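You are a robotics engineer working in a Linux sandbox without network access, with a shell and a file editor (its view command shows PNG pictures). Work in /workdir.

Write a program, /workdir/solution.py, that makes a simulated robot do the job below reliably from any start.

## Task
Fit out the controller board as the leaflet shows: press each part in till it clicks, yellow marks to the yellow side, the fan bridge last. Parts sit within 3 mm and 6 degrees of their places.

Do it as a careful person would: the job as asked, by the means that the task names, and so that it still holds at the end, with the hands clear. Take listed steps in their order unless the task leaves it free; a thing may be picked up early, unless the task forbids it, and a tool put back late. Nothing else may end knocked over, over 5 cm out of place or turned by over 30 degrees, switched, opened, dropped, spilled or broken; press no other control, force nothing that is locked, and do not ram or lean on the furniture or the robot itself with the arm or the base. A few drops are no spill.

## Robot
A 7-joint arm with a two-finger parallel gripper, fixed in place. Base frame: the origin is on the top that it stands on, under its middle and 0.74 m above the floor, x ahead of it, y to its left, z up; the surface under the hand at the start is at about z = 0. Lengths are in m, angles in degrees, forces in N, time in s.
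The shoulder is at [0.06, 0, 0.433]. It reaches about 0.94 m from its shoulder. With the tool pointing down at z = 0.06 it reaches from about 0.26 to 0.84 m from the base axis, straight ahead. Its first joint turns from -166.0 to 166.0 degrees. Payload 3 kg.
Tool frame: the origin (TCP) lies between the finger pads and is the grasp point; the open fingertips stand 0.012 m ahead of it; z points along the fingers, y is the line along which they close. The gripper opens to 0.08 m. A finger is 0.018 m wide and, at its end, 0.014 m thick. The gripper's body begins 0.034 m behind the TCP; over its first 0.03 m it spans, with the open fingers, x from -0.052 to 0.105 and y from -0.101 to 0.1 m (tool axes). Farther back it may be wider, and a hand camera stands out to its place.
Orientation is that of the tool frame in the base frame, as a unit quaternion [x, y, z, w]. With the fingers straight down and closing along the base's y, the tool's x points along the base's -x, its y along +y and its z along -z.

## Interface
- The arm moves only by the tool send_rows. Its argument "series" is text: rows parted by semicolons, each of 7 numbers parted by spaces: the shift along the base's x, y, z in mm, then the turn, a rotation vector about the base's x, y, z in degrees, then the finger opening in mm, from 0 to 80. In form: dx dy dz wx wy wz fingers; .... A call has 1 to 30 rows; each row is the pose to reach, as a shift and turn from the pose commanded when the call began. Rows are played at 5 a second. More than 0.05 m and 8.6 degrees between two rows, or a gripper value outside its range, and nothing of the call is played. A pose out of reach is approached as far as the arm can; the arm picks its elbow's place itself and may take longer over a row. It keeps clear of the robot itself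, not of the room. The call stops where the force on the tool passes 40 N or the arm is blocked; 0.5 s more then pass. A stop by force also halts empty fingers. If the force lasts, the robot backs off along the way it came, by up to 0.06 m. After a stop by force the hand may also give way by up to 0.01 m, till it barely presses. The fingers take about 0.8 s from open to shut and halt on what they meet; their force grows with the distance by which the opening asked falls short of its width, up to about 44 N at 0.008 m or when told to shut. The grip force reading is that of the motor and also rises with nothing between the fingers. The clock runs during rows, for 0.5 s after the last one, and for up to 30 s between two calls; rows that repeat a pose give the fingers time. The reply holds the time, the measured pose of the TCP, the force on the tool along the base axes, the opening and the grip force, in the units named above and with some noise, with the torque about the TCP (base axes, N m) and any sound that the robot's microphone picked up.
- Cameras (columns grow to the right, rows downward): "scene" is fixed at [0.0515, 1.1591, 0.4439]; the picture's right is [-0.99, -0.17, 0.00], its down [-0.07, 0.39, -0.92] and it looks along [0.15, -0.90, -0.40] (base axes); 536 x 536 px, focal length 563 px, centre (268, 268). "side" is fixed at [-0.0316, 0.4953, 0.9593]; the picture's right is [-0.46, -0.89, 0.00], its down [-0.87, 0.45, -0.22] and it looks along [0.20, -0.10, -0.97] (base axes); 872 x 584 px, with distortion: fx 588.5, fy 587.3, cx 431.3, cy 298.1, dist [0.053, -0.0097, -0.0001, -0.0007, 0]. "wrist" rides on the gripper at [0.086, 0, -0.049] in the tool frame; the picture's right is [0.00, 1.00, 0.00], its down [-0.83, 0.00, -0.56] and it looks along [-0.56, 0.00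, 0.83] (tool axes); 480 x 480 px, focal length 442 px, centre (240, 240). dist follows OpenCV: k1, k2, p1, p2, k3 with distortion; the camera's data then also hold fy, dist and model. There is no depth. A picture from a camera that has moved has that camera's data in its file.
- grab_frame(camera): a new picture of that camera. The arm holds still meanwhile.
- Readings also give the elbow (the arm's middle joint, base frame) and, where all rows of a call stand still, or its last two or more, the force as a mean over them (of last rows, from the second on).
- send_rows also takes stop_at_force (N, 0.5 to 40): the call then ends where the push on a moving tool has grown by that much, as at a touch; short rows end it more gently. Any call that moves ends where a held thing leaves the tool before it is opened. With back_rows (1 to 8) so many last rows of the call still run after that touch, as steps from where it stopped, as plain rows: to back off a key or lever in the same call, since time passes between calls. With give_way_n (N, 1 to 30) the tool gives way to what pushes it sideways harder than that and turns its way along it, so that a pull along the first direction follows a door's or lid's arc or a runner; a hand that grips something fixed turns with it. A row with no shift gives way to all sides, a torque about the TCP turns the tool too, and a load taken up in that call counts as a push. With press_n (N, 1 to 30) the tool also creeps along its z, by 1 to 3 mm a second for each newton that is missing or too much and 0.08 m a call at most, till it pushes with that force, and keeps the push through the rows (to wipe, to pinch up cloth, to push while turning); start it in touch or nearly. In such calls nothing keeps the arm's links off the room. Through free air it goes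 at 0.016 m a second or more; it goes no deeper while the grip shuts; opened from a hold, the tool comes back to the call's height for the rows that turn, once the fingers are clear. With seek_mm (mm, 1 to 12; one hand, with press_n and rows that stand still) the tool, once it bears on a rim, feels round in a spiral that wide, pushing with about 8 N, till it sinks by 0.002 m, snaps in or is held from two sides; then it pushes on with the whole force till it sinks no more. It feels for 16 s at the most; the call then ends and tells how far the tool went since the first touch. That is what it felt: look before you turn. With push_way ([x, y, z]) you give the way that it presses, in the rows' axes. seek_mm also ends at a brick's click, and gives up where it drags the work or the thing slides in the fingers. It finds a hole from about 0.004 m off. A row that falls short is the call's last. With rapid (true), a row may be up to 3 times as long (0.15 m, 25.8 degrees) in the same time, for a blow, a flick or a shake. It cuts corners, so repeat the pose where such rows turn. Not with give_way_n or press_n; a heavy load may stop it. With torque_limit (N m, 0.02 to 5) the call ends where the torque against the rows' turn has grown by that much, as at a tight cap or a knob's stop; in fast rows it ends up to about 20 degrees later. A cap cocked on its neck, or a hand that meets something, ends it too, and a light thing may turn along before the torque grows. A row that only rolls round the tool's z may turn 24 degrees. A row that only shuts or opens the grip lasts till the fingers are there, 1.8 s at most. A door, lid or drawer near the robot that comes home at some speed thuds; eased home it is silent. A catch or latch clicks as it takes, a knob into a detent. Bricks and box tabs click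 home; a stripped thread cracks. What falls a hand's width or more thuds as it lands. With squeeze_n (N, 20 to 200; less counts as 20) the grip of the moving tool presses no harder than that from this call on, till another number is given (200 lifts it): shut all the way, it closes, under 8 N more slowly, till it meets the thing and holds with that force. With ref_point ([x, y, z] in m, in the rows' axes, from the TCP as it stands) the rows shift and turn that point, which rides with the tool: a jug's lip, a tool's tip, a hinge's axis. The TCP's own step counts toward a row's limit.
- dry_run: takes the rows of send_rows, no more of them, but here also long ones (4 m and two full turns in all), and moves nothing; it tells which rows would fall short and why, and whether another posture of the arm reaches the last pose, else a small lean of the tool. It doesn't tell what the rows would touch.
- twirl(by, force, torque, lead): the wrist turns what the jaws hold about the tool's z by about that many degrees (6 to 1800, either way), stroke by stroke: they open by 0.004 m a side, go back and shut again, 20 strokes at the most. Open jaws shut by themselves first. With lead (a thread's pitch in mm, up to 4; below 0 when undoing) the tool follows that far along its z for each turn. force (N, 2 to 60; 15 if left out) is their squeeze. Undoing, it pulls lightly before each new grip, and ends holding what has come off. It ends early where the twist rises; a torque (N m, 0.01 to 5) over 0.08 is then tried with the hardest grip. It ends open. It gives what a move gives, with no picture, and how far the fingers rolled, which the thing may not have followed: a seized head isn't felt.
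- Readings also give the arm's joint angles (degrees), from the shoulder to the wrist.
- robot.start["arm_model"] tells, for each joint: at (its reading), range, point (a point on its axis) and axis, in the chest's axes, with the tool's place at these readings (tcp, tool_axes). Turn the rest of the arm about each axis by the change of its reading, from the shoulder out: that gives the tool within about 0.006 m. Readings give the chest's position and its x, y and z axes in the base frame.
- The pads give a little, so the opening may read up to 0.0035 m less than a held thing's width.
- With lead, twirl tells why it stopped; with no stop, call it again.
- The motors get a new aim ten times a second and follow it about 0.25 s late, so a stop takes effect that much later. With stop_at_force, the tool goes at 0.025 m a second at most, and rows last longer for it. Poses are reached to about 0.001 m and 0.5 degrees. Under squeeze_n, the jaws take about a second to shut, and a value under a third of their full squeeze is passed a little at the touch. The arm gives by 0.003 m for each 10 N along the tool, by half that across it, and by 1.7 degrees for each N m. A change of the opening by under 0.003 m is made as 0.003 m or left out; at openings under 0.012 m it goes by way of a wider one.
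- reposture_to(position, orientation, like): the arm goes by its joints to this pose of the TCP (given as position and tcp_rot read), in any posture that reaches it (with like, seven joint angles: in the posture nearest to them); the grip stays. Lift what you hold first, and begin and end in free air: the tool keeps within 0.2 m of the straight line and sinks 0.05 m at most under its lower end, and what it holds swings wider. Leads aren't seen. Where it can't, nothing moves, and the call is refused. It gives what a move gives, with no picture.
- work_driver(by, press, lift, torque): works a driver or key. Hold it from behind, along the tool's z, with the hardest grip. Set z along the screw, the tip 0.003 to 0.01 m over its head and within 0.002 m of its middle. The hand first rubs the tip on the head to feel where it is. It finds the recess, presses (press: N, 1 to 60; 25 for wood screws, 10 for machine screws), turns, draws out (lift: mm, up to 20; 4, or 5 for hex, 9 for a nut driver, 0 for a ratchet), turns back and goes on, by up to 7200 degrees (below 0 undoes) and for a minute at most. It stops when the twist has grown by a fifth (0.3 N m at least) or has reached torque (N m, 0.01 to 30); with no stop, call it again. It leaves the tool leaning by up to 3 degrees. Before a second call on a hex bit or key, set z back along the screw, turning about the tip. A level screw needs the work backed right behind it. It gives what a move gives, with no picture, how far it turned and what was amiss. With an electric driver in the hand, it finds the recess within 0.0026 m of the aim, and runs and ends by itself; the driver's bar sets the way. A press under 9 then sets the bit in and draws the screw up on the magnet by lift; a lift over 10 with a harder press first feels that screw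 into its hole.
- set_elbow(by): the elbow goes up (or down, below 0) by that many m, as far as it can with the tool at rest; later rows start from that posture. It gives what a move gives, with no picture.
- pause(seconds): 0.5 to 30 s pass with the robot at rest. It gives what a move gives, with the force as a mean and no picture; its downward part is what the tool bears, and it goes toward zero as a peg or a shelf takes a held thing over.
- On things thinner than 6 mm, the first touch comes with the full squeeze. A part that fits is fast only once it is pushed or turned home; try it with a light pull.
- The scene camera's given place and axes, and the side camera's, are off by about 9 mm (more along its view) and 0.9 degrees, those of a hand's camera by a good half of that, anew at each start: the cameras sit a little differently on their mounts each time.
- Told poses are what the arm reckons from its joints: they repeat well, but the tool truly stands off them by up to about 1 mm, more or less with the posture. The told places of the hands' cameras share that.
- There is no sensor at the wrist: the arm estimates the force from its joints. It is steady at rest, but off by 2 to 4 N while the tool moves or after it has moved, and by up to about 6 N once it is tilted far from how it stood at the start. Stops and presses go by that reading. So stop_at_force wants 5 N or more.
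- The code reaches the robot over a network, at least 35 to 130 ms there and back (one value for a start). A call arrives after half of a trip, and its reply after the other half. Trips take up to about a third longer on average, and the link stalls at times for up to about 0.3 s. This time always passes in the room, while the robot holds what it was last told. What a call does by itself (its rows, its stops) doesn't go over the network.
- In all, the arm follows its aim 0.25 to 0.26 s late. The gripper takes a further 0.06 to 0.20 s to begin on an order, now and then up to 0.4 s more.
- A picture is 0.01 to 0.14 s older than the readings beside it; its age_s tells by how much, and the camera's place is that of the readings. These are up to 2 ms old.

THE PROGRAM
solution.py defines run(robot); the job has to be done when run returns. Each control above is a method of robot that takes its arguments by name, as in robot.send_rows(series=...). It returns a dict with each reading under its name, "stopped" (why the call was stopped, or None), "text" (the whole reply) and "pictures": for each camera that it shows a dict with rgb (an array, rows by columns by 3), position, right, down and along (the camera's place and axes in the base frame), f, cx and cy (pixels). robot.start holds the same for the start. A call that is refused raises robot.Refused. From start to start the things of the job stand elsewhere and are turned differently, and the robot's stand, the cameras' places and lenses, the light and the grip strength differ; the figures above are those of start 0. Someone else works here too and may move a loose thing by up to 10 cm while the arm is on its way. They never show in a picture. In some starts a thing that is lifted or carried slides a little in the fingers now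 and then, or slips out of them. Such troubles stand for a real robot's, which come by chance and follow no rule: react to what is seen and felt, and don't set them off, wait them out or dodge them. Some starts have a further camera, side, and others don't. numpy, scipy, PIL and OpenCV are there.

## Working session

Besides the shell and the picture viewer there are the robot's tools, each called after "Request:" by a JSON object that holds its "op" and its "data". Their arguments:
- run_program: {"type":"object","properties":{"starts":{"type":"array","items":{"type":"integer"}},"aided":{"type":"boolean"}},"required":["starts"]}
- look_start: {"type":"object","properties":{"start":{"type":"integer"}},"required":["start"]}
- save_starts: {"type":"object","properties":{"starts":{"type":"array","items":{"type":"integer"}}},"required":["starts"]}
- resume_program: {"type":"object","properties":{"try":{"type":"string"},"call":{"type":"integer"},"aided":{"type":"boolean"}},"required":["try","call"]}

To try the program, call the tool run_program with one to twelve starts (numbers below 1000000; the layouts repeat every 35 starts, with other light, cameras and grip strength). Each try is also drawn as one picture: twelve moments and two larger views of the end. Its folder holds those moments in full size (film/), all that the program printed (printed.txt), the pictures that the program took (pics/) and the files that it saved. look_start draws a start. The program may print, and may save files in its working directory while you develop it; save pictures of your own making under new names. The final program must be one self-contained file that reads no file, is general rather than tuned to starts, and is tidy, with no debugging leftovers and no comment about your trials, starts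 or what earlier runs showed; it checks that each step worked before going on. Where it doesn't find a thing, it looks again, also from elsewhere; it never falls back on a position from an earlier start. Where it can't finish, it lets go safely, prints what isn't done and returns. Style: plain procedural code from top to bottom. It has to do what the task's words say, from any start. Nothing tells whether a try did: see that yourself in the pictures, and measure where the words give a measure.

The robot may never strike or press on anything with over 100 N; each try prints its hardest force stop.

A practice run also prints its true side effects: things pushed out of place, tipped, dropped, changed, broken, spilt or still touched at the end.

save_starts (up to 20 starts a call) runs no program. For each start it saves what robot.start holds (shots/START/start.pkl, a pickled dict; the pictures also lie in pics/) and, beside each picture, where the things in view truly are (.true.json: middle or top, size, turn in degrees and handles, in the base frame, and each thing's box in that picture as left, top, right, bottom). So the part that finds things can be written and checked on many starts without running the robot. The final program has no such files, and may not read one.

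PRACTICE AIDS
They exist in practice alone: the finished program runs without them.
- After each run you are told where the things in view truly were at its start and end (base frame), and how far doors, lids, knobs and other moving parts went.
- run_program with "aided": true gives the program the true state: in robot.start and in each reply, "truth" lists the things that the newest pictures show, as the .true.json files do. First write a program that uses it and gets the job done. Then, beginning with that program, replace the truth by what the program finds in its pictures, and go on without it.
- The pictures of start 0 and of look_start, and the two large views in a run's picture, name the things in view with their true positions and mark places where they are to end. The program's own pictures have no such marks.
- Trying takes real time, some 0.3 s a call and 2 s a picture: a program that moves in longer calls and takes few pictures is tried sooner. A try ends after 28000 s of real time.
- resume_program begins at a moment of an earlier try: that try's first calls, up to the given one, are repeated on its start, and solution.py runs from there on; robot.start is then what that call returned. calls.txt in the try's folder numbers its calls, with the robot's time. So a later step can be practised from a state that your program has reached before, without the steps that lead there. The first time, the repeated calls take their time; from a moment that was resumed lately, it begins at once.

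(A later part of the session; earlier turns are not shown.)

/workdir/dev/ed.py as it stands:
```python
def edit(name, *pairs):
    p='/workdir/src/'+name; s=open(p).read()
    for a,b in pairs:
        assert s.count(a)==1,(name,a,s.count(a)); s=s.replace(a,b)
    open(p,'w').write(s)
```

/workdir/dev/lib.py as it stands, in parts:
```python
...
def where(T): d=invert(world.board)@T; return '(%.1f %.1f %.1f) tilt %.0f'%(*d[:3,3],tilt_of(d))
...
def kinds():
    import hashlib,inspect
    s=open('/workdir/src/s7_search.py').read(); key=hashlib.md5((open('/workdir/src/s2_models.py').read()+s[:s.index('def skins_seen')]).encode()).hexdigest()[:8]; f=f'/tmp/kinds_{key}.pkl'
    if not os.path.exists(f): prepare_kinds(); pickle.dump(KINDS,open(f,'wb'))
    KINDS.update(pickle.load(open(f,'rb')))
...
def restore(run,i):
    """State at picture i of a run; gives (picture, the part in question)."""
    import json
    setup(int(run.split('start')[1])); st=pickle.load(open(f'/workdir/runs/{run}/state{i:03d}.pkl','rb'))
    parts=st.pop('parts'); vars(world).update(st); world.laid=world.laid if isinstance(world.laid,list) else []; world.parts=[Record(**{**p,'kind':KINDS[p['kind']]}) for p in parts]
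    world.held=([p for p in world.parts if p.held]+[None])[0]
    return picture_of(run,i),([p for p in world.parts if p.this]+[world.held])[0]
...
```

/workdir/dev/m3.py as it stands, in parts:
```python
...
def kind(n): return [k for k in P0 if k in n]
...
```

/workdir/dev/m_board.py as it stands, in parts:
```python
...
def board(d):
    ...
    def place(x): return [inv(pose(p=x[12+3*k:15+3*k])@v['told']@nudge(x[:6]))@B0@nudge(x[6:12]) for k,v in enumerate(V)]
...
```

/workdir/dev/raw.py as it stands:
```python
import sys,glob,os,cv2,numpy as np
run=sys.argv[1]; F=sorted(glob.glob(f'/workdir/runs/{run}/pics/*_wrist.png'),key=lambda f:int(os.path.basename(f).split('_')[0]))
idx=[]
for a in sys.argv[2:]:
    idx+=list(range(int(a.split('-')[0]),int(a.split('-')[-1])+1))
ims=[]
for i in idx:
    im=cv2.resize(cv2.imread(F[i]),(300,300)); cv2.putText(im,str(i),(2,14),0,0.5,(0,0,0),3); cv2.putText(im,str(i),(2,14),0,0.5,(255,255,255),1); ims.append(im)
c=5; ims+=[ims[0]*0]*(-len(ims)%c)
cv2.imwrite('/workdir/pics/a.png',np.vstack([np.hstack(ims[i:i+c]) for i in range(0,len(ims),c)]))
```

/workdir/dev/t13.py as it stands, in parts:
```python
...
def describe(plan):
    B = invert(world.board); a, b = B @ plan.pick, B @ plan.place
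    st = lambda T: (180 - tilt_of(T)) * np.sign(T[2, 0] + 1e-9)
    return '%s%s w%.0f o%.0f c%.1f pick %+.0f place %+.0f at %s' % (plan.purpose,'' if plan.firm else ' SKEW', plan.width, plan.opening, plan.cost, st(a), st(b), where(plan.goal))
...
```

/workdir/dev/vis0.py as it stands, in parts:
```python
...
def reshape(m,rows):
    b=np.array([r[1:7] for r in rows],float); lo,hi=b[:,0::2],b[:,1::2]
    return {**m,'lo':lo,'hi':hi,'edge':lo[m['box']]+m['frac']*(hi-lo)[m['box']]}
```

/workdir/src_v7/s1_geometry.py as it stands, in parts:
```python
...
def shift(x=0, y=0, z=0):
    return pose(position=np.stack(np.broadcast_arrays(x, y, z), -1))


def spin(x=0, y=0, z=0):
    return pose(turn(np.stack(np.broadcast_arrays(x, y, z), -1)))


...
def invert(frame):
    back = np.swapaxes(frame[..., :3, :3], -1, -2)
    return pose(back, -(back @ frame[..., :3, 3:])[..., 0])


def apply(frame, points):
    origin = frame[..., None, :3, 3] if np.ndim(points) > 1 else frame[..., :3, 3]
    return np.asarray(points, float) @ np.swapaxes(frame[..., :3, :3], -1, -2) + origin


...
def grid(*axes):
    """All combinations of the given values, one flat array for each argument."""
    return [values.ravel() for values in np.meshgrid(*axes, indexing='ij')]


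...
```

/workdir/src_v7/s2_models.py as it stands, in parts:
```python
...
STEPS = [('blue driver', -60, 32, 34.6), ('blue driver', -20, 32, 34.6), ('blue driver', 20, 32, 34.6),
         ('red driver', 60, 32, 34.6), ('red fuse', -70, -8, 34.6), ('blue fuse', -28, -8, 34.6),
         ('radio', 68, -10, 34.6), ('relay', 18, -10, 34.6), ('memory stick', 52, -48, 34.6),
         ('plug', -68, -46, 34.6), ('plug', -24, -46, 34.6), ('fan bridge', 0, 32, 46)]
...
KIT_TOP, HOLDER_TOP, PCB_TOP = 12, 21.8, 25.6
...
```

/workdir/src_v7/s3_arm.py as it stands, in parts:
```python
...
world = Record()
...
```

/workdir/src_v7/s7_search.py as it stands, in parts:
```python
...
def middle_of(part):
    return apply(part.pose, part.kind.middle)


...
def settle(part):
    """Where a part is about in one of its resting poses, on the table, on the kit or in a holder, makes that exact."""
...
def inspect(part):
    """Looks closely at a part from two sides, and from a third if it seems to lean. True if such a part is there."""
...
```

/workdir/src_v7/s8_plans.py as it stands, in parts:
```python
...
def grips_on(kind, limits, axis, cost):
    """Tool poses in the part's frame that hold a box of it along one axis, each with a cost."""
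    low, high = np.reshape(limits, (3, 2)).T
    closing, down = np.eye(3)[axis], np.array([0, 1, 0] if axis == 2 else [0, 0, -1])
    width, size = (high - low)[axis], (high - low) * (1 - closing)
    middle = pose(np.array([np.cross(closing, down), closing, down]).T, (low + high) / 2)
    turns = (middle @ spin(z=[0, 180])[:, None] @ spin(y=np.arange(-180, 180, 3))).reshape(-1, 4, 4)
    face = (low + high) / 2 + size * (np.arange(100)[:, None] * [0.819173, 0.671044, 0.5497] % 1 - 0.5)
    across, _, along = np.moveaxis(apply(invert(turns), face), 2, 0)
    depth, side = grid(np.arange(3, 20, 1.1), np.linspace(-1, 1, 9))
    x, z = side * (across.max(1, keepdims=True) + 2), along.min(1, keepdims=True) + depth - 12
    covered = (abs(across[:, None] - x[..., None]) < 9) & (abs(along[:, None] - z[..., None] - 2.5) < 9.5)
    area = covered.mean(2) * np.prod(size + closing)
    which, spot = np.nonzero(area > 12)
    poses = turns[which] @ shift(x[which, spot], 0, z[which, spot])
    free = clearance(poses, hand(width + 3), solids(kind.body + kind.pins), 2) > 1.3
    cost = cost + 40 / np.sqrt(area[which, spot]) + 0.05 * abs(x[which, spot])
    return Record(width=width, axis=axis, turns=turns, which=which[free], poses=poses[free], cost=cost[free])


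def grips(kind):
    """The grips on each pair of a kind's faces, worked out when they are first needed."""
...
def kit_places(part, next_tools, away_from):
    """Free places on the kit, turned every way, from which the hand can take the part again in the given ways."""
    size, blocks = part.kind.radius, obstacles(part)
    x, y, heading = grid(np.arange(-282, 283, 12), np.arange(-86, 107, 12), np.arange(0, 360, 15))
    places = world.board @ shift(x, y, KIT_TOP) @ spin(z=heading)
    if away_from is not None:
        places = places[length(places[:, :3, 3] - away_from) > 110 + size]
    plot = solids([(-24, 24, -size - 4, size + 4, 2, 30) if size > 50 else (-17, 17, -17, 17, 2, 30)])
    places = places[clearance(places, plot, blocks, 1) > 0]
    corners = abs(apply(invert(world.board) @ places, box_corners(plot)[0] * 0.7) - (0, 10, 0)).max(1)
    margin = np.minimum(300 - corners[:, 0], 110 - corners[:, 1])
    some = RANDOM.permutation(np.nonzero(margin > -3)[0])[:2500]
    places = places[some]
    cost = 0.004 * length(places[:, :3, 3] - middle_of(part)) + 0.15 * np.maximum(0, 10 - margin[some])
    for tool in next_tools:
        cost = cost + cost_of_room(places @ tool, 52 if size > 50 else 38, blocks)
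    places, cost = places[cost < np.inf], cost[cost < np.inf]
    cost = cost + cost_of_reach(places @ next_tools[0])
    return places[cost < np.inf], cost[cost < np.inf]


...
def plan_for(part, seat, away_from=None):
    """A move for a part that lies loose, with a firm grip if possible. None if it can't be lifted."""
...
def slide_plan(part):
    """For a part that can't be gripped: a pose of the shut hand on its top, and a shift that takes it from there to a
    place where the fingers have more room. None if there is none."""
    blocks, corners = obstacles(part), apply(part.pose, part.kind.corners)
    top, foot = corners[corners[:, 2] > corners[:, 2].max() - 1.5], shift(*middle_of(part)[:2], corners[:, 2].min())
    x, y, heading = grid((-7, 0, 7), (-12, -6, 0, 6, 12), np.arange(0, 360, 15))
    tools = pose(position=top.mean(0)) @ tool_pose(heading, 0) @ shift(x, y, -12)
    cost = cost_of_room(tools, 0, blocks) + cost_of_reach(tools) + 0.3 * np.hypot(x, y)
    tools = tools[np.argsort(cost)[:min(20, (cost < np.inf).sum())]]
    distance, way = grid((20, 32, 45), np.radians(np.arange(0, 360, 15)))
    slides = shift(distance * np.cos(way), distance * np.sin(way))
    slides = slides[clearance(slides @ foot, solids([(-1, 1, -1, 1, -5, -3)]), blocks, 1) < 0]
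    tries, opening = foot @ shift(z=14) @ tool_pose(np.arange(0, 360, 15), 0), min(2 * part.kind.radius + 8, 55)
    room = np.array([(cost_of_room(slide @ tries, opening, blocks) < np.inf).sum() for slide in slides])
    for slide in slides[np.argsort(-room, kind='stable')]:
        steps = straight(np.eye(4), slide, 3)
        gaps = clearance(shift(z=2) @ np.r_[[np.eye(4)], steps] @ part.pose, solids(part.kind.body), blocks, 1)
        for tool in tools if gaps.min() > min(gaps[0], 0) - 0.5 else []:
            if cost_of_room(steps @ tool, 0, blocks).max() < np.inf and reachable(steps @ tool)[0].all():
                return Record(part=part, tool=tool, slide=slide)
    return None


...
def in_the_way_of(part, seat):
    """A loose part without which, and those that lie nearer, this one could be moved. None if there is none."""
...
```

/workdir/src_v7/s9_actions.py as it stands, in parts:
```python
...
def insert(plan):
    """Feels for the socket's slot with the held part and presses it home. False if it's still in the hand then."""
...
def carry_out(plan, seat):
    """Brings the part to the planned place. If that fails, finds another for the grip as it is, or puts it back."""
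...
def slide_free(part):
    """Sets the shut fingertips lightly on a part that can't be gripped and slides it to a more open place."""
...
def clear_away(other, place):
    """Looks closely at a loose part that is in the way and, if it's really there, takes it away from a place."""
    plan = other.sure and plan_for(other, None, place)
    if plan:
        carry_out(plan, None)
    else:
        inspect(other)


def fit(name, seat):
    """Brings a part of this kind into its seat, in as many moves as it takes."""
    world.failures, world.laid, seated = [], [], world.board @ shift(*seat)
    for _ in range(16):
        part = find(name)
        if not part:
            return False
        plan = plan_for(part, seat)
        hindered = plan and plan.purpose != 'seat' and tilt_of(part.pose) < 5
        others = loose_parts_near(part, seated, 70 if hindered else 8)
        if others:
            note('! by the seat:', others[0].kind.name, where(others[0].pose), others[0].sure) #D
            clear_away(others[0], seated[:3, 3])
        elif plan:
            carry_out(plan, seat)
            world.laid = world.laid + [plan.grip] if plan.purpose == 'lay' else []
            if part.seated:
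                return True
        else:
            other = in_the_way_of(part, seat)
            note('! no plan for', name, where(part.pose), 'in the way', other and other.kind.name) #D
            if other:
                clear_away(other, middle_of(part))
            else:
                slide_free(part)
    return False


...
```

View /workdir/pics/a.png

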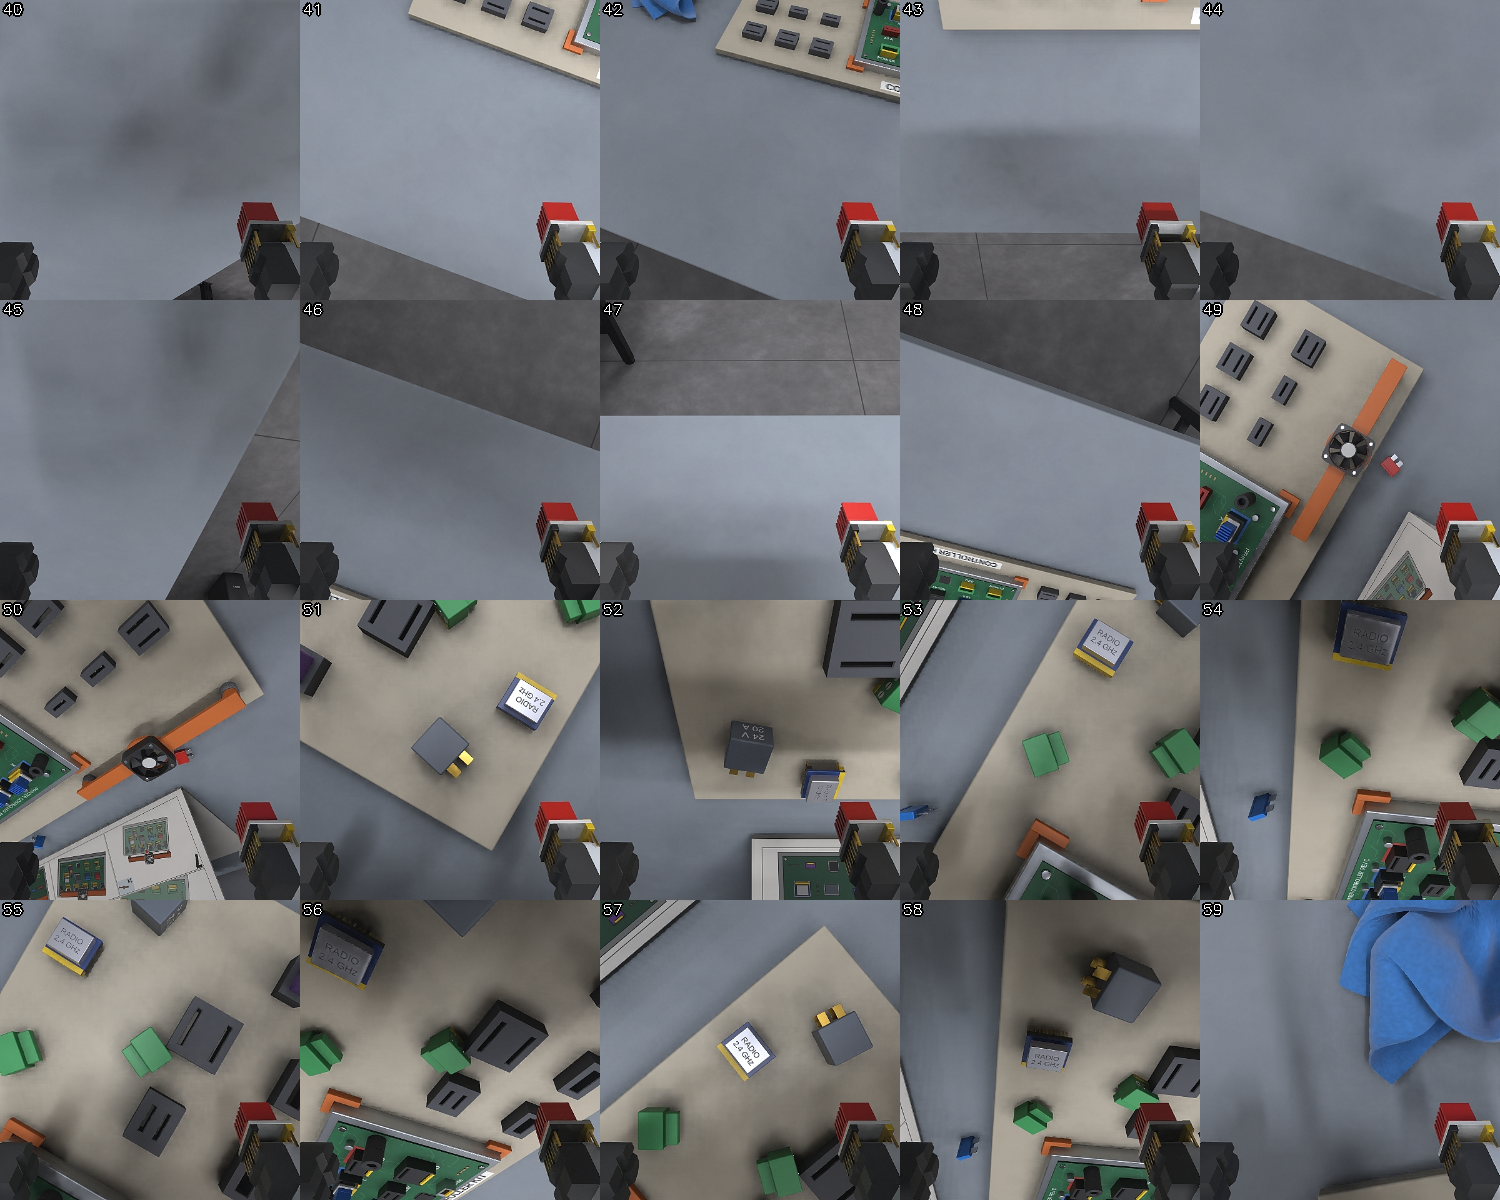

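```bash
cd /workdir; sed -n 150,196p runs/054_start313/calls.txt | tr '\n' ';'; python dev/raw.py 054_start313 24-38; cp pics/a.png pics/b.png;  python dev/raw.py 054_start318 49-63
```

```text
150 297.3 s send_rows;151 298.5 s send_rows;152 300.9 s send_rows;153 302.1 s reposture_to;154 303.9 s reposture_to;155 305.8 s reposture_to;156 306.8 s reposture_to;157 306.9 s grab_frame;158 308.5 s send_rows;159 311.2 s send_rows;160 312.5 s send_rows;161 314.1 s send_rows;162 315.8 s send_rows;163 317.0 s reposture_to;164 317.1 s grab_frame;165 319.4 s reposture_to;166 320.3 s reposture_to;167 320.3 s grab_frame;168 326.0 s send_rows;169 328.6 s reposture_to;170 328.7 s grab_frame;171 331.6 s send_rows;172 332.4 s send_rows;173 333.2 s send_rows;174 333.9 s send_rows;175 335.1 s send_rows;176 337.4 s send_rows;177 342.2 s reposture_to;178 343.1 s reposture_to;179 343.8 s send_rows;180 344.6 s send_rows;181 345.4 s send_rows;182 345.4 s grab_frame;183 346.6 s send_rows;184 347.5 s send_rows;185 348.2 s send_rows;186 358.2 s send_rows;187 359.4 s send_rows;188 360.9 s send_rows;189 362.6 s send_rows;190 363.5 s reposture_to;191 364.4 s send_rows;192 365.2 s send_rows;193 366.0 s send_rows;194 368.4 s send_rows;195 371.1 s send_rows;196 372.0 s send_rows;
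```

View /workdir/pics/b.png

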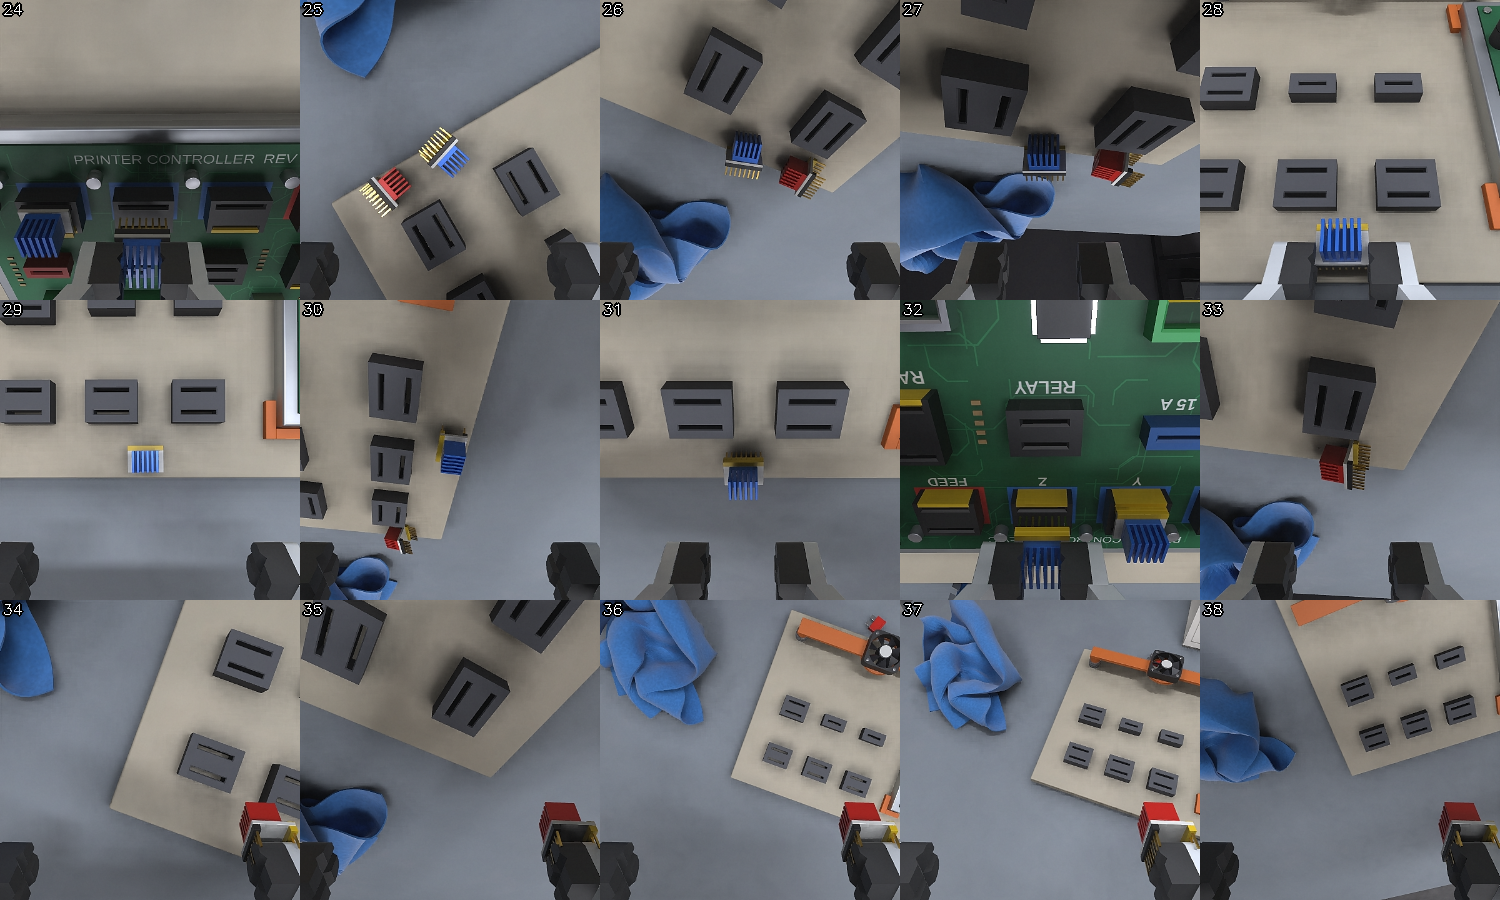

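View /workdir/pics/a.png

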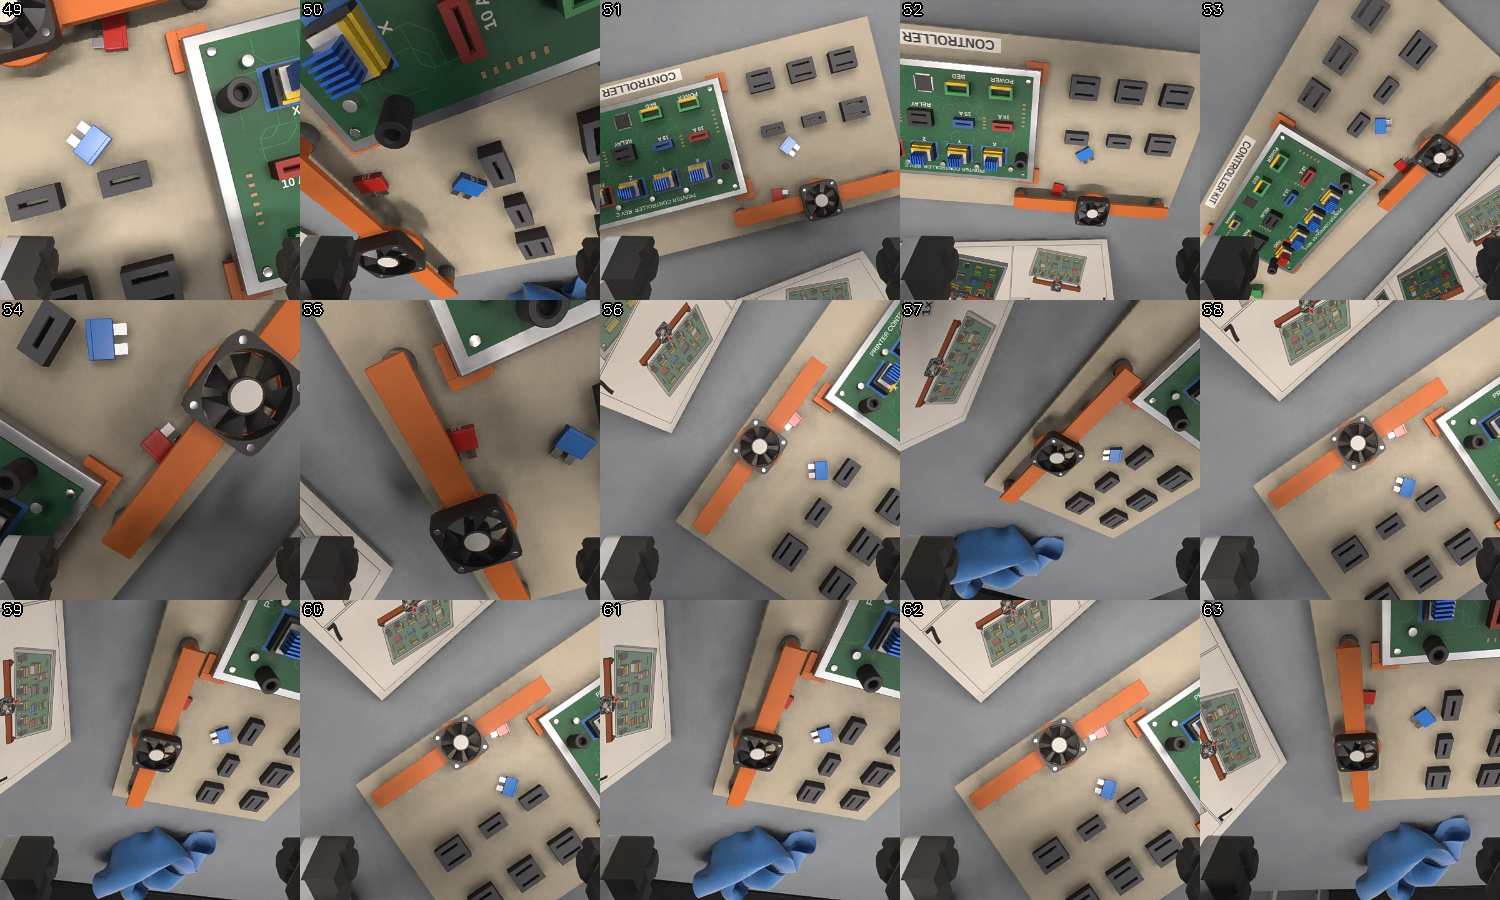

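```bash
cd /workdir; for d in runs/03[3-9]_* runs/04[0-4]_*; do [ -f $d/log.txt ] && grep -A7 -E "^plan (blue driver|red driver|radio) .* w(22|16) |^plan plug .* w21 |^plan relay .* w29 |^plan (red|blue) fuse .* w19 o" $d/log.txt | grep -E "^plan|grip|!|seen" | awk -v d=${d#runs/} '/^plan/{printf "\n%s %s |", d, substr($0,6,60); next}{printf " %s |", substr($0,1,60)}' ; done | grep -E "driver .* w22|radio .* w16" | cut -c1-260; grep -n "red driver" runs/035_start68/log.txt | head; grep -n "red fuse" runs/040_start38/log.txt runs/040_start73/log.txt | head -20
```

```text
033_start10 blue driver lay w22 o32 c15.2 pick -4 place +4 at (-138.0 -8 |   grip 21.0 of 22.0 room 2.1 off [ 0.3 -0.7  0. ]  |   seen blue driver (-137.0 -81.0 20.2) tilt 94 merit 364.0 0 |
034_start43 radio seat w16 o26 c6.3 pick -0 place +0 at (68.0 -10.0 34.6 |   grip 14.7 of 15.6 room 11.7 off [-0.3 -0.1 -0.1]  |
034_start49 blue driver lay w22 o32 c15.7 pick +13 place +13 at (243.5 8 |   grip 21.1 of 22.0 room 2.5 off [-0.5 -0.1  0.3]  |   seen blue driver (241.7 89.6 19.5) tilt 94 merit 311.0 0.3 |
034_start49 radio seat w16 o26 c12.6 pick -6 place -6 at (68.0 -10.0 34. |   grip 14.9 of 15.6 room 12.8 off [ 0.6 -0.2  0. ]  |
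034_start52 radio seat w16 o26 c10.0 pick +6 place +6 at (68.0 -10.0 34. |   grip 14.8 of 15.6 room 12.5 off [ 0.  -0.6  0.6]  |
034_start53 blue driver lay w22 o32 c15.9 pick -13 place -13 at (-234.0  |   grip 20.9 of 22.0 room 1.4 off [-0.5  0.7 -0.5]  |   seen blue driver (-236.0 -80.9 20.8) tilt 103 merit 224.0  |
034_start53 radio seat w16 o26 c5.6 pick +0 place +0 at (68.0 -10.0 34.6 |   grip 14.8 of 15.6 room 11.7 off [-0.3 -0.6  0.5]  |
034_start56 radio seat w16 o26 c9.9 pick +9 place +9 at (68.0 -10.0 34.6 |   grip 14.8 of 15.6 room 11.7 off [ 0.5 -0.1  0.2]  |
034_start57 blue driver lay w22 o32 c15.4 pick -7 place -7 at (241.2 92. |   grip 20.8 of 22.0 room 1.9 off [-0.8  0.4  0.5]  | ! posture [  2.  19.   2. 161.   6.  -7.  28.] [ 12.  30.    | ! dropped [p12 t3] |   seen red fuse (-23.4 93.8 14.5) tilt 90 merit 
035_start48 blue driver lay w22 o32 c19.3 pick -17 place -17 at (-258.0  |   grip 20.9 of 22.0 room 3.6 off [ 0.1  0.3 -0. ]  |   seen blue driver (-259.0 -81.0 22.2) tilt 105 merit 283.0  |
035_start60 blue driver lay w22 o32 c16.9 pick +13 place +13 at (266.6 6 |   grip 20.9 of 22.0 room 1.8 off [ 0.2 -0.2  0.3]  |   seen blue driver (266.0 66.2 20.9) tilt 103 merit 282.0 0. |
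035_start63 radio seat w16 o26 c5.6 pick +0 place +0 at (68.0 -10.0 34.6 |   grip 14.7 of 15.6 room 11.7 off [ 0.4 -0.4 -0.1]  |
035_start66 blue driver lay w22 o32 c14.9 pick +5 place +5 at (277.2 92. |   grip 20.9 of 22.0 room 2.0 off [0.2 0.6 0.6]  | ! posture [-26.  20.  10. 166. -20.  -3.  34.] [  7.  26.    | ! dropped [p12 t3] | ! look around [p14 t3] |
035_start66 blue driver lay w22 o32 c17.1 pick +7 place +7 at (-174.0 -8 |   grip 20.9 of 22.0 room 5.8 off [-0.2  0.  -0.6]  |   seen blue driver (-172.5 -80.8 20.2) tilt 94 merit 269.0 0 |
035_start66 blue driver lay w22 o32 c12.8 pick -12 place -12 at (-186.0  |   grip 10.6 of 21.8 room 2.9 off [ 1.  -0.4 -0.2]  |   seen blue driver (-187.5 -80.0 23.2) tilt 105 merit 236.0  |
035_start66 radio seat w16 o26 c5.6 pick +0 place +0 at (68.0 -10.0 34.6 |   grip 14.8 of 15.6 room 11.7 off [-0.1  0.3 -0.5]  |
035_start68 red driver lay w22 o32 c18.5 pick -22 place -22 at (-186.0 - |   grip 21.3 of 22.0 room 1.3 off [ 0.2  0.4 -0.2]  | ! dropped [p31 t29] |   seen red driver (-281.7 -75.2 21.2) tilt 103 merit 333.0 0 |
035_start78 radio seat w16 o26 c5.6 pick -0 place +0 at (68.0 -10.0 34.6 |   grip 14.8 of 15.6 room 11.7 off [-0.3  0.1  0. ]  |
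038_start241 blue driver lay w22 o32 c14.9 pick +4 place +4 at (277.2 92. |   grip 21.0 of 22.0 room 2.1 off [-0.2  0.2  0. ]  |   seen blue driver (276.8 93.4 19.2) tilt 94 merit 295.0 0.2 |
038_start241 blue driver lay w22 o32 c15.9 pick +4 place +4 at (265.2 92. |   grip 21.3 of 22.0 room 2.1 off [-0.5  0.4 -0.3]  |   seen blue driver (264.7 93.0 19.2) tilt 94 merit 270.0 0.2 |
038_start241 radio seat w16 o26 c5.6 pick +0 place +0 at (68.0 -10.0 34.6 |   grip 15.0 of 15.6 room 11.7 off [-0.3  0.1  0.3]  |
038_start86 radio seat w16 o26 c14.3 pick -21 place -21 at (68.0 -10.0 3 |   grip 14.8 of 15.6 room 11.8 off [ 0.6 -0.2  0. ]  |
038_start92 blue driver lay w22 o32 c13.9 pick -7 place -7 at (-282.0 -8 |   grip 20.8 of 22.0 room 2.5 off [1.1 0.2 1.2]  |   seen blue driver (-282.3 -80.1 19.5) tilt 94 merit 271.0 0 |
038_start99 radio seat w16 o26 c11.7 pick -9 place -9 at (68.0 -10.0 34. |   grip 0.0 of 15.6 room 12.2 off [-0.5  0.3  0.2]  | ! no grip [-0.5  0.3  0.2] [p71 t68] | ! look around [p73 t68] |
038_start99 radio seat w16 o26 c9.6 pick -3 place -3 at (68.0 -10.0 34.6 |   grip 14.9 of 15.6 room 11.4 off [ 0.2  0.8 -0.1]  |
040_start45 blue driver lay w22 o32 c15.1 pick +4 place +4 at (-138.0 -8 |   grip 20.9 of 22.0 room 2.1 off [-0.6 -0.8 -0.5]  |   seen blue driver (-137.9 -81.1 19.5) tilt 94 merit 317.0 0 |
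040_start51 radio seat w16 o26 c14.3 pick -21 place -21 at (68.0 -10.0 3 |   grip 14.9 of 15.6 room 11.8 off [ 0.2 -0.3  0.1]  |
040_start64 radio seat w16 o26 c9.9 pick -9 place -9 at (68.0 -10.0 34.6 |   grip 14.6 of 15.6 room 11.5 off [-0.  -0.5  0.4]  |
040_start73 blue driver lay w22 o32 c19.4 pick -28 place +35 at (-258.0  |   grip 21.0 of 22.0 room 1.8 off [-0.5 -0.6 -0.4]  |   seen blue driver (-258.6 -81.2 20.7) tilt 103 merit 202.0  |
5:  rough red driver (-289.2 -69.9 19.5) tilt 108 309 
16:  seen red driver (-289.8 -69.0 21.2) tilt 103 merit 254.0 0.39  [p11 t2]
78:plan red driver lay w22 o32 c18.5 pick -22 place -22 at (-186.0 -81.1 20.7) tilt 103 t=345 [p30 t28]
84:  seen red driver (-281.7 -75.2 21.2) tilt 103 merit 333.0 0.34  [p33 t29]
85:plan red driver lay w20 o30 c24.9 pick -32 place -32 at (-210.0 -81.1 20.7) tilt 103 t=370 [p33 t31]
90:  seen red driver (-209.3 -82.7 21.1) tilt 103 merit 295.0 0.31  [p36 t32]
91:plan red driver stand w14 o24 c14.7 pick -34 place +55 at (-233.4 45.0 19.4) tilt 14 t=414 [p36 t34]
98:  seen red driver (-232.1 42.5 18.5) tilt 0 merit 278.0 0.37  [p40 t36]
99:plan red driver seat w11 o21 c5.1 pick -0 place +0 at (60.0 32.0 34.6) tilt 0 t=456 [p40 t38]
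runs/040_start38/log.txt:5:  rough red fuse (-135.2 19.1 12.4) tilt 90 298 
runs/040_start38/log.txt:75:  seen red fuse (-134.6 18.6 14.4) tilt 90 merit 354.0 0.37  [p40 t42]
runs/040_start38/log.txt:126:plan red fuse lay w19 o29 c9.3 pick +0 place +0 at (196.5 79.4 14.5) tilt 90 t=575 [p68 t68]
runs/040_start38/log.txt:132:  seen red fuse (196.8 79.2 14.7) tilt 90 merit 330.0 0.33  [p71 t71]
runs/040_start38/log.txt:133:plan red fuse slot w19 o29 c18.1 pick +54 place -36 at (-255.0 11.3 21.8) tilt 0 t=607 [p71 t73]
runs/040_start38/log.txt:139:  seen red fuse (-254.9 10.8 21.6) tilt 0 merit 101.0 0.3  [p75 t75]
runs/040_start38/log.txt:140:plan red fuse seat w5 o15 c4.0 pick +0 place +0 at (-70.0 -8.0 34.6) tilt 0 t=650 [p75 t77]
runs/040_start73/log.txt:5:  rough red fuse (-134.7 18.9 14.5) tilt 85 292 
runs/040_start73/log.txt:89:  seen red fuse (-21.9 -108.5 11.9) tilt 97 merit 16.0 0.08 UNSURE [p38 t42]
runs/040_start73/log.txt:92:  rough red fuse (-135.2 18.0 15.4) tilt 86 272 
runs/040_start73/log.txt:117:  seen red fuse (-135.0 19.3 14.6) tilt 90 merit 312.0 0.37  [p51 t53]
runs/040_start73/log.txt:118:plan red fuse lay w19 o29 c9.9 pick -0 place +0 at (196.5 79.4 14.5) tilt 90 t=530 [p51 t55]
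runs/040_start73/log.txt:124:  seen red fuse (196.8 78.6 14.7) tilt 90 merit 313.0 0.32  [p54 t58]
runs/040_start73/log.txt:125:plan red fuse slot w19 o29 c17.3 pick +57 place -33 at (-255.0 11.3 21.8) tilt 0 t=574 [p54 t60]
runs/040_start73/log.txt:131:  seen red fuse (-255.8 11.2 21.9) tilt 0 merit 115.0 0.31  [p58 t62]
runs/040_start73/log.txt:132:plan red fuse seat w5 o15 c3.9 pick +0 place +0 at (-70.0 -8.0 34.6) tilt 0 t=617 [p58 t64]
```

```bash
cd /workdir; export OMP_NUM_THREADS=1 OPENBLAS_NUM_THREADS=1; python - <<'E'
import sys; sys.path.insert(0,'dev')
from ed import edit
edit('s8_plans.py',
('''    cost = cost + 40 / np.sqrt(area[which, spot]) + 0.05 * abs(x[which, spot])
''','''    cost = cost + 40 / np.sqrt(area[which, spot]) + 0.05 * abs(x[which, spot])
    if axis == 2 and kind.pins[0][3] > 5:  # a pad that misses one of two rows of pins rolls the part over
        cost += 8 * abs(covered[which, spot] @ face[:, 1]) / covered[which, spot].sum(1)
'''),
("> 110 + size]","> 110 + min(size, 30)]"),
("grid((-7, 0, 7), (-12, -6, 0, 6, 12), np.arange(0, 360, 15))","grid(np.arange(-12, 13, 4), np.arange(-18, 19, 6), np.arange(0, 360, 15))"))
edit('s9_actions.py',
('''    """Looks closely at a loose part that is in the way and, if it's really there, takes it away from a place."""
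    plan = other.sure and plan_for(other, None, place)
    if plan:
        carry_out(plan, None)
    else:
        inspect(other)
''','''    """Looks closely at a loose part that is in the way or, if that's done, takes it away from a place. False if it
    can't be taken away."""
    if not other.sure:
        inspect(other)
        return True
    plan = plan_for(other, None, place)
    if plan:
        carry_out(plan, None)
    return bool(plan)
'''),
('''            clear_away(others[0], seated[:3, 3])
''','''            if not clear_away(others[0], seated[:3, 3]):
                slide_free(others[0])
'''),
('''            if other:
                clear_away(other, middle_of(part))
            else:
                slide_free(part)
''','''            if not (other and clear_away(other, middle_of(part))):
                slide_free(part)
'''))
E
cd dev; cat > t51.py <<'E'
from lib import *
kinds()
exec(open('t13.py').read().split('\n',2)[2].split('run,i,names')[0])
restore('040_start73',52); world.held=None; world.failures=[]
for p in world.parts: print(p.kind.name,where(p.pose),p.sure,p.seated)
fuse=[p for p in world.parts if p.kind.name=='red fuse'][0]; br=[p for p in world.parts if p.kind.radius>50][0]; br.sure=True; settle(br)
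seat=STEPS[4][1:]
for y in map(float,sys.argv[1:]):
    fuse.pose=world.board@shift(-146,y,14.5)@spin(z=-10)@spin(y=90)@spin(z=90)
    print('FUSE',where(fuse.pose),apply(invert(world.board),middle_of(fuse)))
    t=time.time(); pl=plan_for(fuse,seat); print(' plan',pl and describe(pl),'%.1f'%(time.time()-t))
    o=in_the_way_of(fuse,seat); print(' in the way',o and o.kind.name,'%.1f'%(time.time()-t))
    pl=plan_for(br,None,middle_of(fuse)); print(' bridge',pl and describe(pl),'%.1f'%(time.time()-t))
    s=slide_plan(fuse); print(' slide',s and (where(s.tool),where(s.slide@fuse.pose)),'%.1f'%(time.time()-t))
E
(timeout 200 python t51.py 85 > /tmp/a1 2>&1 & timeout 200 python t51.py 94 > /tmp/a2 2>&1 & timeout 200 python t13.py 035_start68 31 'red driver' > /tmp/a3 2>&1 & timeout 200 python t13.py 040_start45 12 'blue driver' > /tmp/a4 2>&1 &  wait); cat /tmp/a1; tail -5 /tmp/a2; cat /tmp/a3 /tmp/a4
```

```text
fan bridge (-184.9 94.0 22.0) tilt 0 False False
plug (188.1 43.0 18.3) tilt 85 False False
plug (210.0 -56.2 20.4) tilt 6 False False
memory stick (263.9 -26.2 20.7) tilt 4 False False
radio (286.5 26.2 19.6) tilt 13 False False
relay (427.0 202.1 8.4) tilt 27 False False
relay (182.3 12.3 21.6) tilt 0 False False
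blue driver (-59.8 32.1 34.9) tilt 0 True True
blue driver (-20.1 31.9 35.0) tilt 0 True True
blue driver (19.9 31.8 35.1) tilt 0 True True
blue fuse (-175.3 34.7 11.7) tilt 86 False False
blue fuse (-364.2 -42.4 4.8) tilt 49 False False
relay (-356.3 -51.0 13.1) tilt 63 False False
red driver (59.9 32.2 34.7) tilt 0 True True
red fuse (-135.0 19.3 14.6) tilt 90 True False
FUSE (-146.0 85.0 14.5) tilt 90 [-143.     84.47   14.5 ]
 plan None 0.0
 in the way fan bridge 8.3
 bridge None 19.6
 slide ('(-144.2 67.5 29.0) tilt 180', '(-177.9 53.2 14.5) tilt 90') 20.4
FUSE (-146.0 94.0 14.5) tilt 90 [-143.     93.47   14.5 ]
 plan None 0.0
 in the way fan bridge 8.2
 bridge None 19.1
 slide None 19.8
leaflet [ 40.   183.75] [0. 0. 0.] cloth 1
red driver (-289.8 -69.0 21.2) tilt 103 -> lay w22 o35 c40.1 pick -15 place -20 at (-186.0 -81.1 20.7) tilt 103 12.9s
leaflet [ 49.95 198.95] [-0. -0. -5.] cloth 1
blue driver (-297.4 -85.8 22.3) tilt 86 -> stand w14 o30 c11.4 pick +59 place -27 at (-270.0 46.0 18.0) tilt 0 14.3s
blue driver (-254.4 -88.3 19.6) tilt 72 -> stand w14 o27 c8.3 pick +53 place -18 at (-246.0 46.0 18.0) tilt 0 8.3s
blue driver (-134.3 -113.4 7.6) tilt 94 -> lay w22 o32 c22.7 pick -4 place +4 at (-138.0 -81.0 19.9) tilt 94 2.5s
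```

```bash
cd /workdir; export OMP_NUM_THREADS=1 OPENBLAS_NUM_THREADS=1; python - <<'E'
import sys; sys.path.insert(0,'dev')
from ed import edit
edit('s8_plans.py',
('''    """Free places on the kit, turned every way, from which the hand can take the part again in the given ways."""
''','''    """Free places on the kit, turned every way, from which the hand can take the part again in the given ways. A long
    part that is in the way may also go on the table in front of the kit."""
'''),
('''    if away_from is not None:
        places = places[''','''    if away_from is not None:
        if size > 50:
            in_front = shift(np.arange(-180, 181, 20), -135)[:, None] @ spin(z=[90, 270])
            places = np.concatenate([places, world.board @ in_front.reshape(-1, 4, 4)])
        places = places['''),
('''    margin = np.minimum(300 - corners[:, 0], 110 - corners[:, 1])
''','''    margin = np.minimum(300 - corners[:, 0], 110 - corners[:, 1]) * (places[:, 2, 3] > world.board[2, 3] + KIT_TOP / 2)
'''))
E
cd dev; cat > t52.py <<'E'
from lib import *
kinds()
exec(open('t13.py').read().split('\n',2)[2].split('run,i,names')[0])
run,i,name=sys.argv[1],int(sys.argv[2]),sys.argv[3]; restore(run,i); world.held=None; world.failures=[]
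part=[p for p in world.parts if p.kind.name==name and p.this][0]; seat=[s[1:] for s in STEPS if s[0]==name][0]
def info(pl):
    if not pl: return None
    lim=part.kind.body[0][:4]+(-6,16); yy,xx=grid(np.linspace(-5.2,5.4,30),np.linspace(-7,7,30)); a,_,l=apply(invert(pl.grip),np.c_[xx,yy,yy*0]).T; c=(abs(a)<9)&(abs(l-2.5)<9.5)
    ends=[]
    for y in (-6.35,6.35):
        a,_,l=apply(invert(pl.grip),[(x,y,0) for x in (np.arange(8)-3.5)*2.54]).T; ends.append(int(((abs(a)<9)&(abs(l-2.5)<9.5)).sum()))
    return describe(pl)+' cy %.1f pins %s'%(yy[c].mean(),ends)
print(run,where(part.pose),info(plan_for(part,seat)))
if len(sys.argv)>4:
    part.kind.grips=part.kind.grips[:-1]
    print(' without end grips',info(plan_for(part,seat)))
    s=slide_plan(part); print(' slide',s and (where(s.tool),where(s.slide@part.pose)))
E
for r in 035_start68 034_start53 035_start60 035_start48 040_start73 040_start45 038_start92; do echo $r $(grep -m1 -E "^plan .* driver lay w22" ../runs/$r/log.txt | sed -E 's/plan (.* driver).*\[p([0-9]+).*/\2 \1/'); done > /tmp/lst; cat /tmp/lst; nproc
(timeout 250 python t51.py 94 | tail -4 > /tmp/a0 2>&1 &
n=0; while read r p c d; do n=$((n+1)); timeout 250 python t52.py $r $((p+1)) "$c $d" $( [ $n = 1 ] && echo x) > /tmp/a$n 2>&1 & done < /tmp/lst; wait); cat /tmp/a0 /tmp/a[1-7]
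```

```text
035_start68 30 red driver
034_start53 22 blue driver
035_start60 19 blue driver
035_start48 19 blue driver
040_start73 12 blue driver
040_start45 11 blue driver
038_start92 11 blue driver
1
 plan None 0.0
 in the way fan bridge 18.3
 bridge lay w40 o50 c7.5 pick -0 place +50 at (-180.0 -129.1 11.8) tilt 50 33.5
 slide None 34.4
/workdir/dev/t52.py:12: RuntimeWarning: Mean of empty slice.
  return describe(pl)+' cy %.1f pins %s'%(yy[c].mean(),ends)
numpy/_core/_methods.py:144: RuntimeWarning: invalid value encountered in scalar divide
  ret = ret.dtype.type(ret / rcount)
035_start68 (-289.8 -69.0 21.2) tilt 103 lay w22 o35 c40.1 pick -15 place -20 at (-186.0 -81.1 20.7) tilt 103 cy 2.8 pins [0, 4]
 without end grips lay SKEW w29 o39 c15.3 pick -23 place -23 at (-210.0 -81.1 20.7) tilt 103 cy nan pins [0, 0]
 slide None
/workdir/dev/t52.py:12: RuntimeWarning: Mean of empty slice.
  return describe(pl)+' cy %.1f pins %s'%(yy[c].mean(),ends)
numpy/_core/_methods.py:144: RuntimeWarning: invalid value encountered in scalar divide
  ret = ret.dtype.type(ret / rcount)
034_start53 (-71.5 -94.3 20.6) tilt 103 lay w14 o19 c16.1 pick -2 place -2 at (253.8 91.6 20.7) tilt 103 cy nan pins [0, 0]
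/workdir/dev/t52.py:12: RuntimeWarning: Mean of empty slice.
  return describe(pl)+' cy %.1f pins %s'%(yy[c].mean(),ends)
numpy/_core/_methods.py:144: RuntimeWarning: invalid value encountered in scalar divide
  ret = ret.dtype.type(ret / rcount)
035_start60 (135.3 -28.0 20.8) tilt 103 lay w14 o19 c18.3 pick -2 place -2 at (241.3 92.7 20.7) tilt 103 cy nan pins [0, 0]
035_start48 (-331.2 16.1 10.2) tilt 105 lay w22 o32 c20.1 pick -17 place -17 at (-258.0 -81.2 22.9) tilt 105 cy -0.3 pins [0, 2]
040_start73 (-191.0 -110.5 12.2) tilt 62 lay w22 o38 c28.8 pick +39 place -23 at (-258.0 -81.2 22.9) tilt 105 cy 0.8 pins [0, 4]
040_start45 (-134.3 -113.4 7.6) tilt 94 lay w22 o32 c22.7 pick -4 place +4 at (-138.0 -81.0 19.9) tilt 94 cy -0.4 pins [4, 0]
038_start92 (-334.4 -20.0 7.5) tilt 94 lay w22 o32 c21.5 pick +5 place +5 at (-282.0 -81.0 19.9) tilt 94 cy -1.0 pins [7, 0]
```

```bash
cd /workdir; diff -r src_v7 src; cmp solution.py dev/final_v2.py && echo same; wc -l solution.py
```

```text
diff -r src_v7/s8_plans.py src/s8_plans.py
21a22,23
>     if axis == 2 and kind.pins[0][3] > 5:  # a pad that misses one of two rows of pins rolls the part over
>         cost += 8 * abs(covered[which, spot] @ face[:, 1]) / covered[which, spot].sum(1)
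95c97,98
<     """Free places on the kit, turned every way, from which the hand can take the part again in the given ways."""
---
>     """Free places on the kit, turned every way, from which the hand can take the part again in the given ways. A long
>     part that is in the way may also go on the table in front of the kit."""
100c103,106
<         places = places[length(places[:, :3, 3] - away_from) > 110 + size]
---
>         if size > 50:
>             in_front = shift(np.arange(-180, 181, 20), -135)[:, None] @ spin(z=[90, 270])
>             places = np.concatenate([places, world.board @ in_front.reshape(-1, 4, 4)])
>         places = places[length(places[:, :3, 3] - away_from) > 110 + min(size, 30)]
104c110
<     margin = np.minimum(300 - corners[:, 0], 110 - corners[:, 1])
---
>     margin = np.minimum(300 - corners[:, 0], 110 - corners[:, 1]) * (places[:, 2, 3] > world.board[2, 3] + KIT_TOP / 2)
245c251
<     x, y, heading = grid((-7, 0, 7), (-12, -6, 0, 6, 12), np.arange(0, 360, 15))
---
>     x, y, heading = grid(np.arange(-12, 13, 4), np.arange(-18, 19, 6), np.arange(0, 360, 15))
diff -r src_v7/s9_actions.py src/s9_actions.py
252,253c252,257
<     """Looks closely at a loose part that is in the way and, if it's really there, takes it away from a place."""
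<     plan = other.sure and plan_for(other, None, place)
---
>     """Looks closely at a loose part that is in the way or, if that's done, takes it away from a place. False if it
>     can't be taken away."""
>     if not other.sure:
>         inspect(other)
>         return True
>     plan = plan_for(other, None, place)
256,257c260
<     else:
<         inspect(other)
---
>     return bool(plan)
272c275,276
<             clear_away(others[0], seated[:3, 3])
---
>             if not clear_away(others[0], seated[:3, 3]):
>                 slide_free(others[0])
281,283c285
<             if other:
<                 clear_away(other, middle_of(part))
<             else:
---
>             if not (other and clear_away(other, middle_of(part))):
same
1911 solution.py
```

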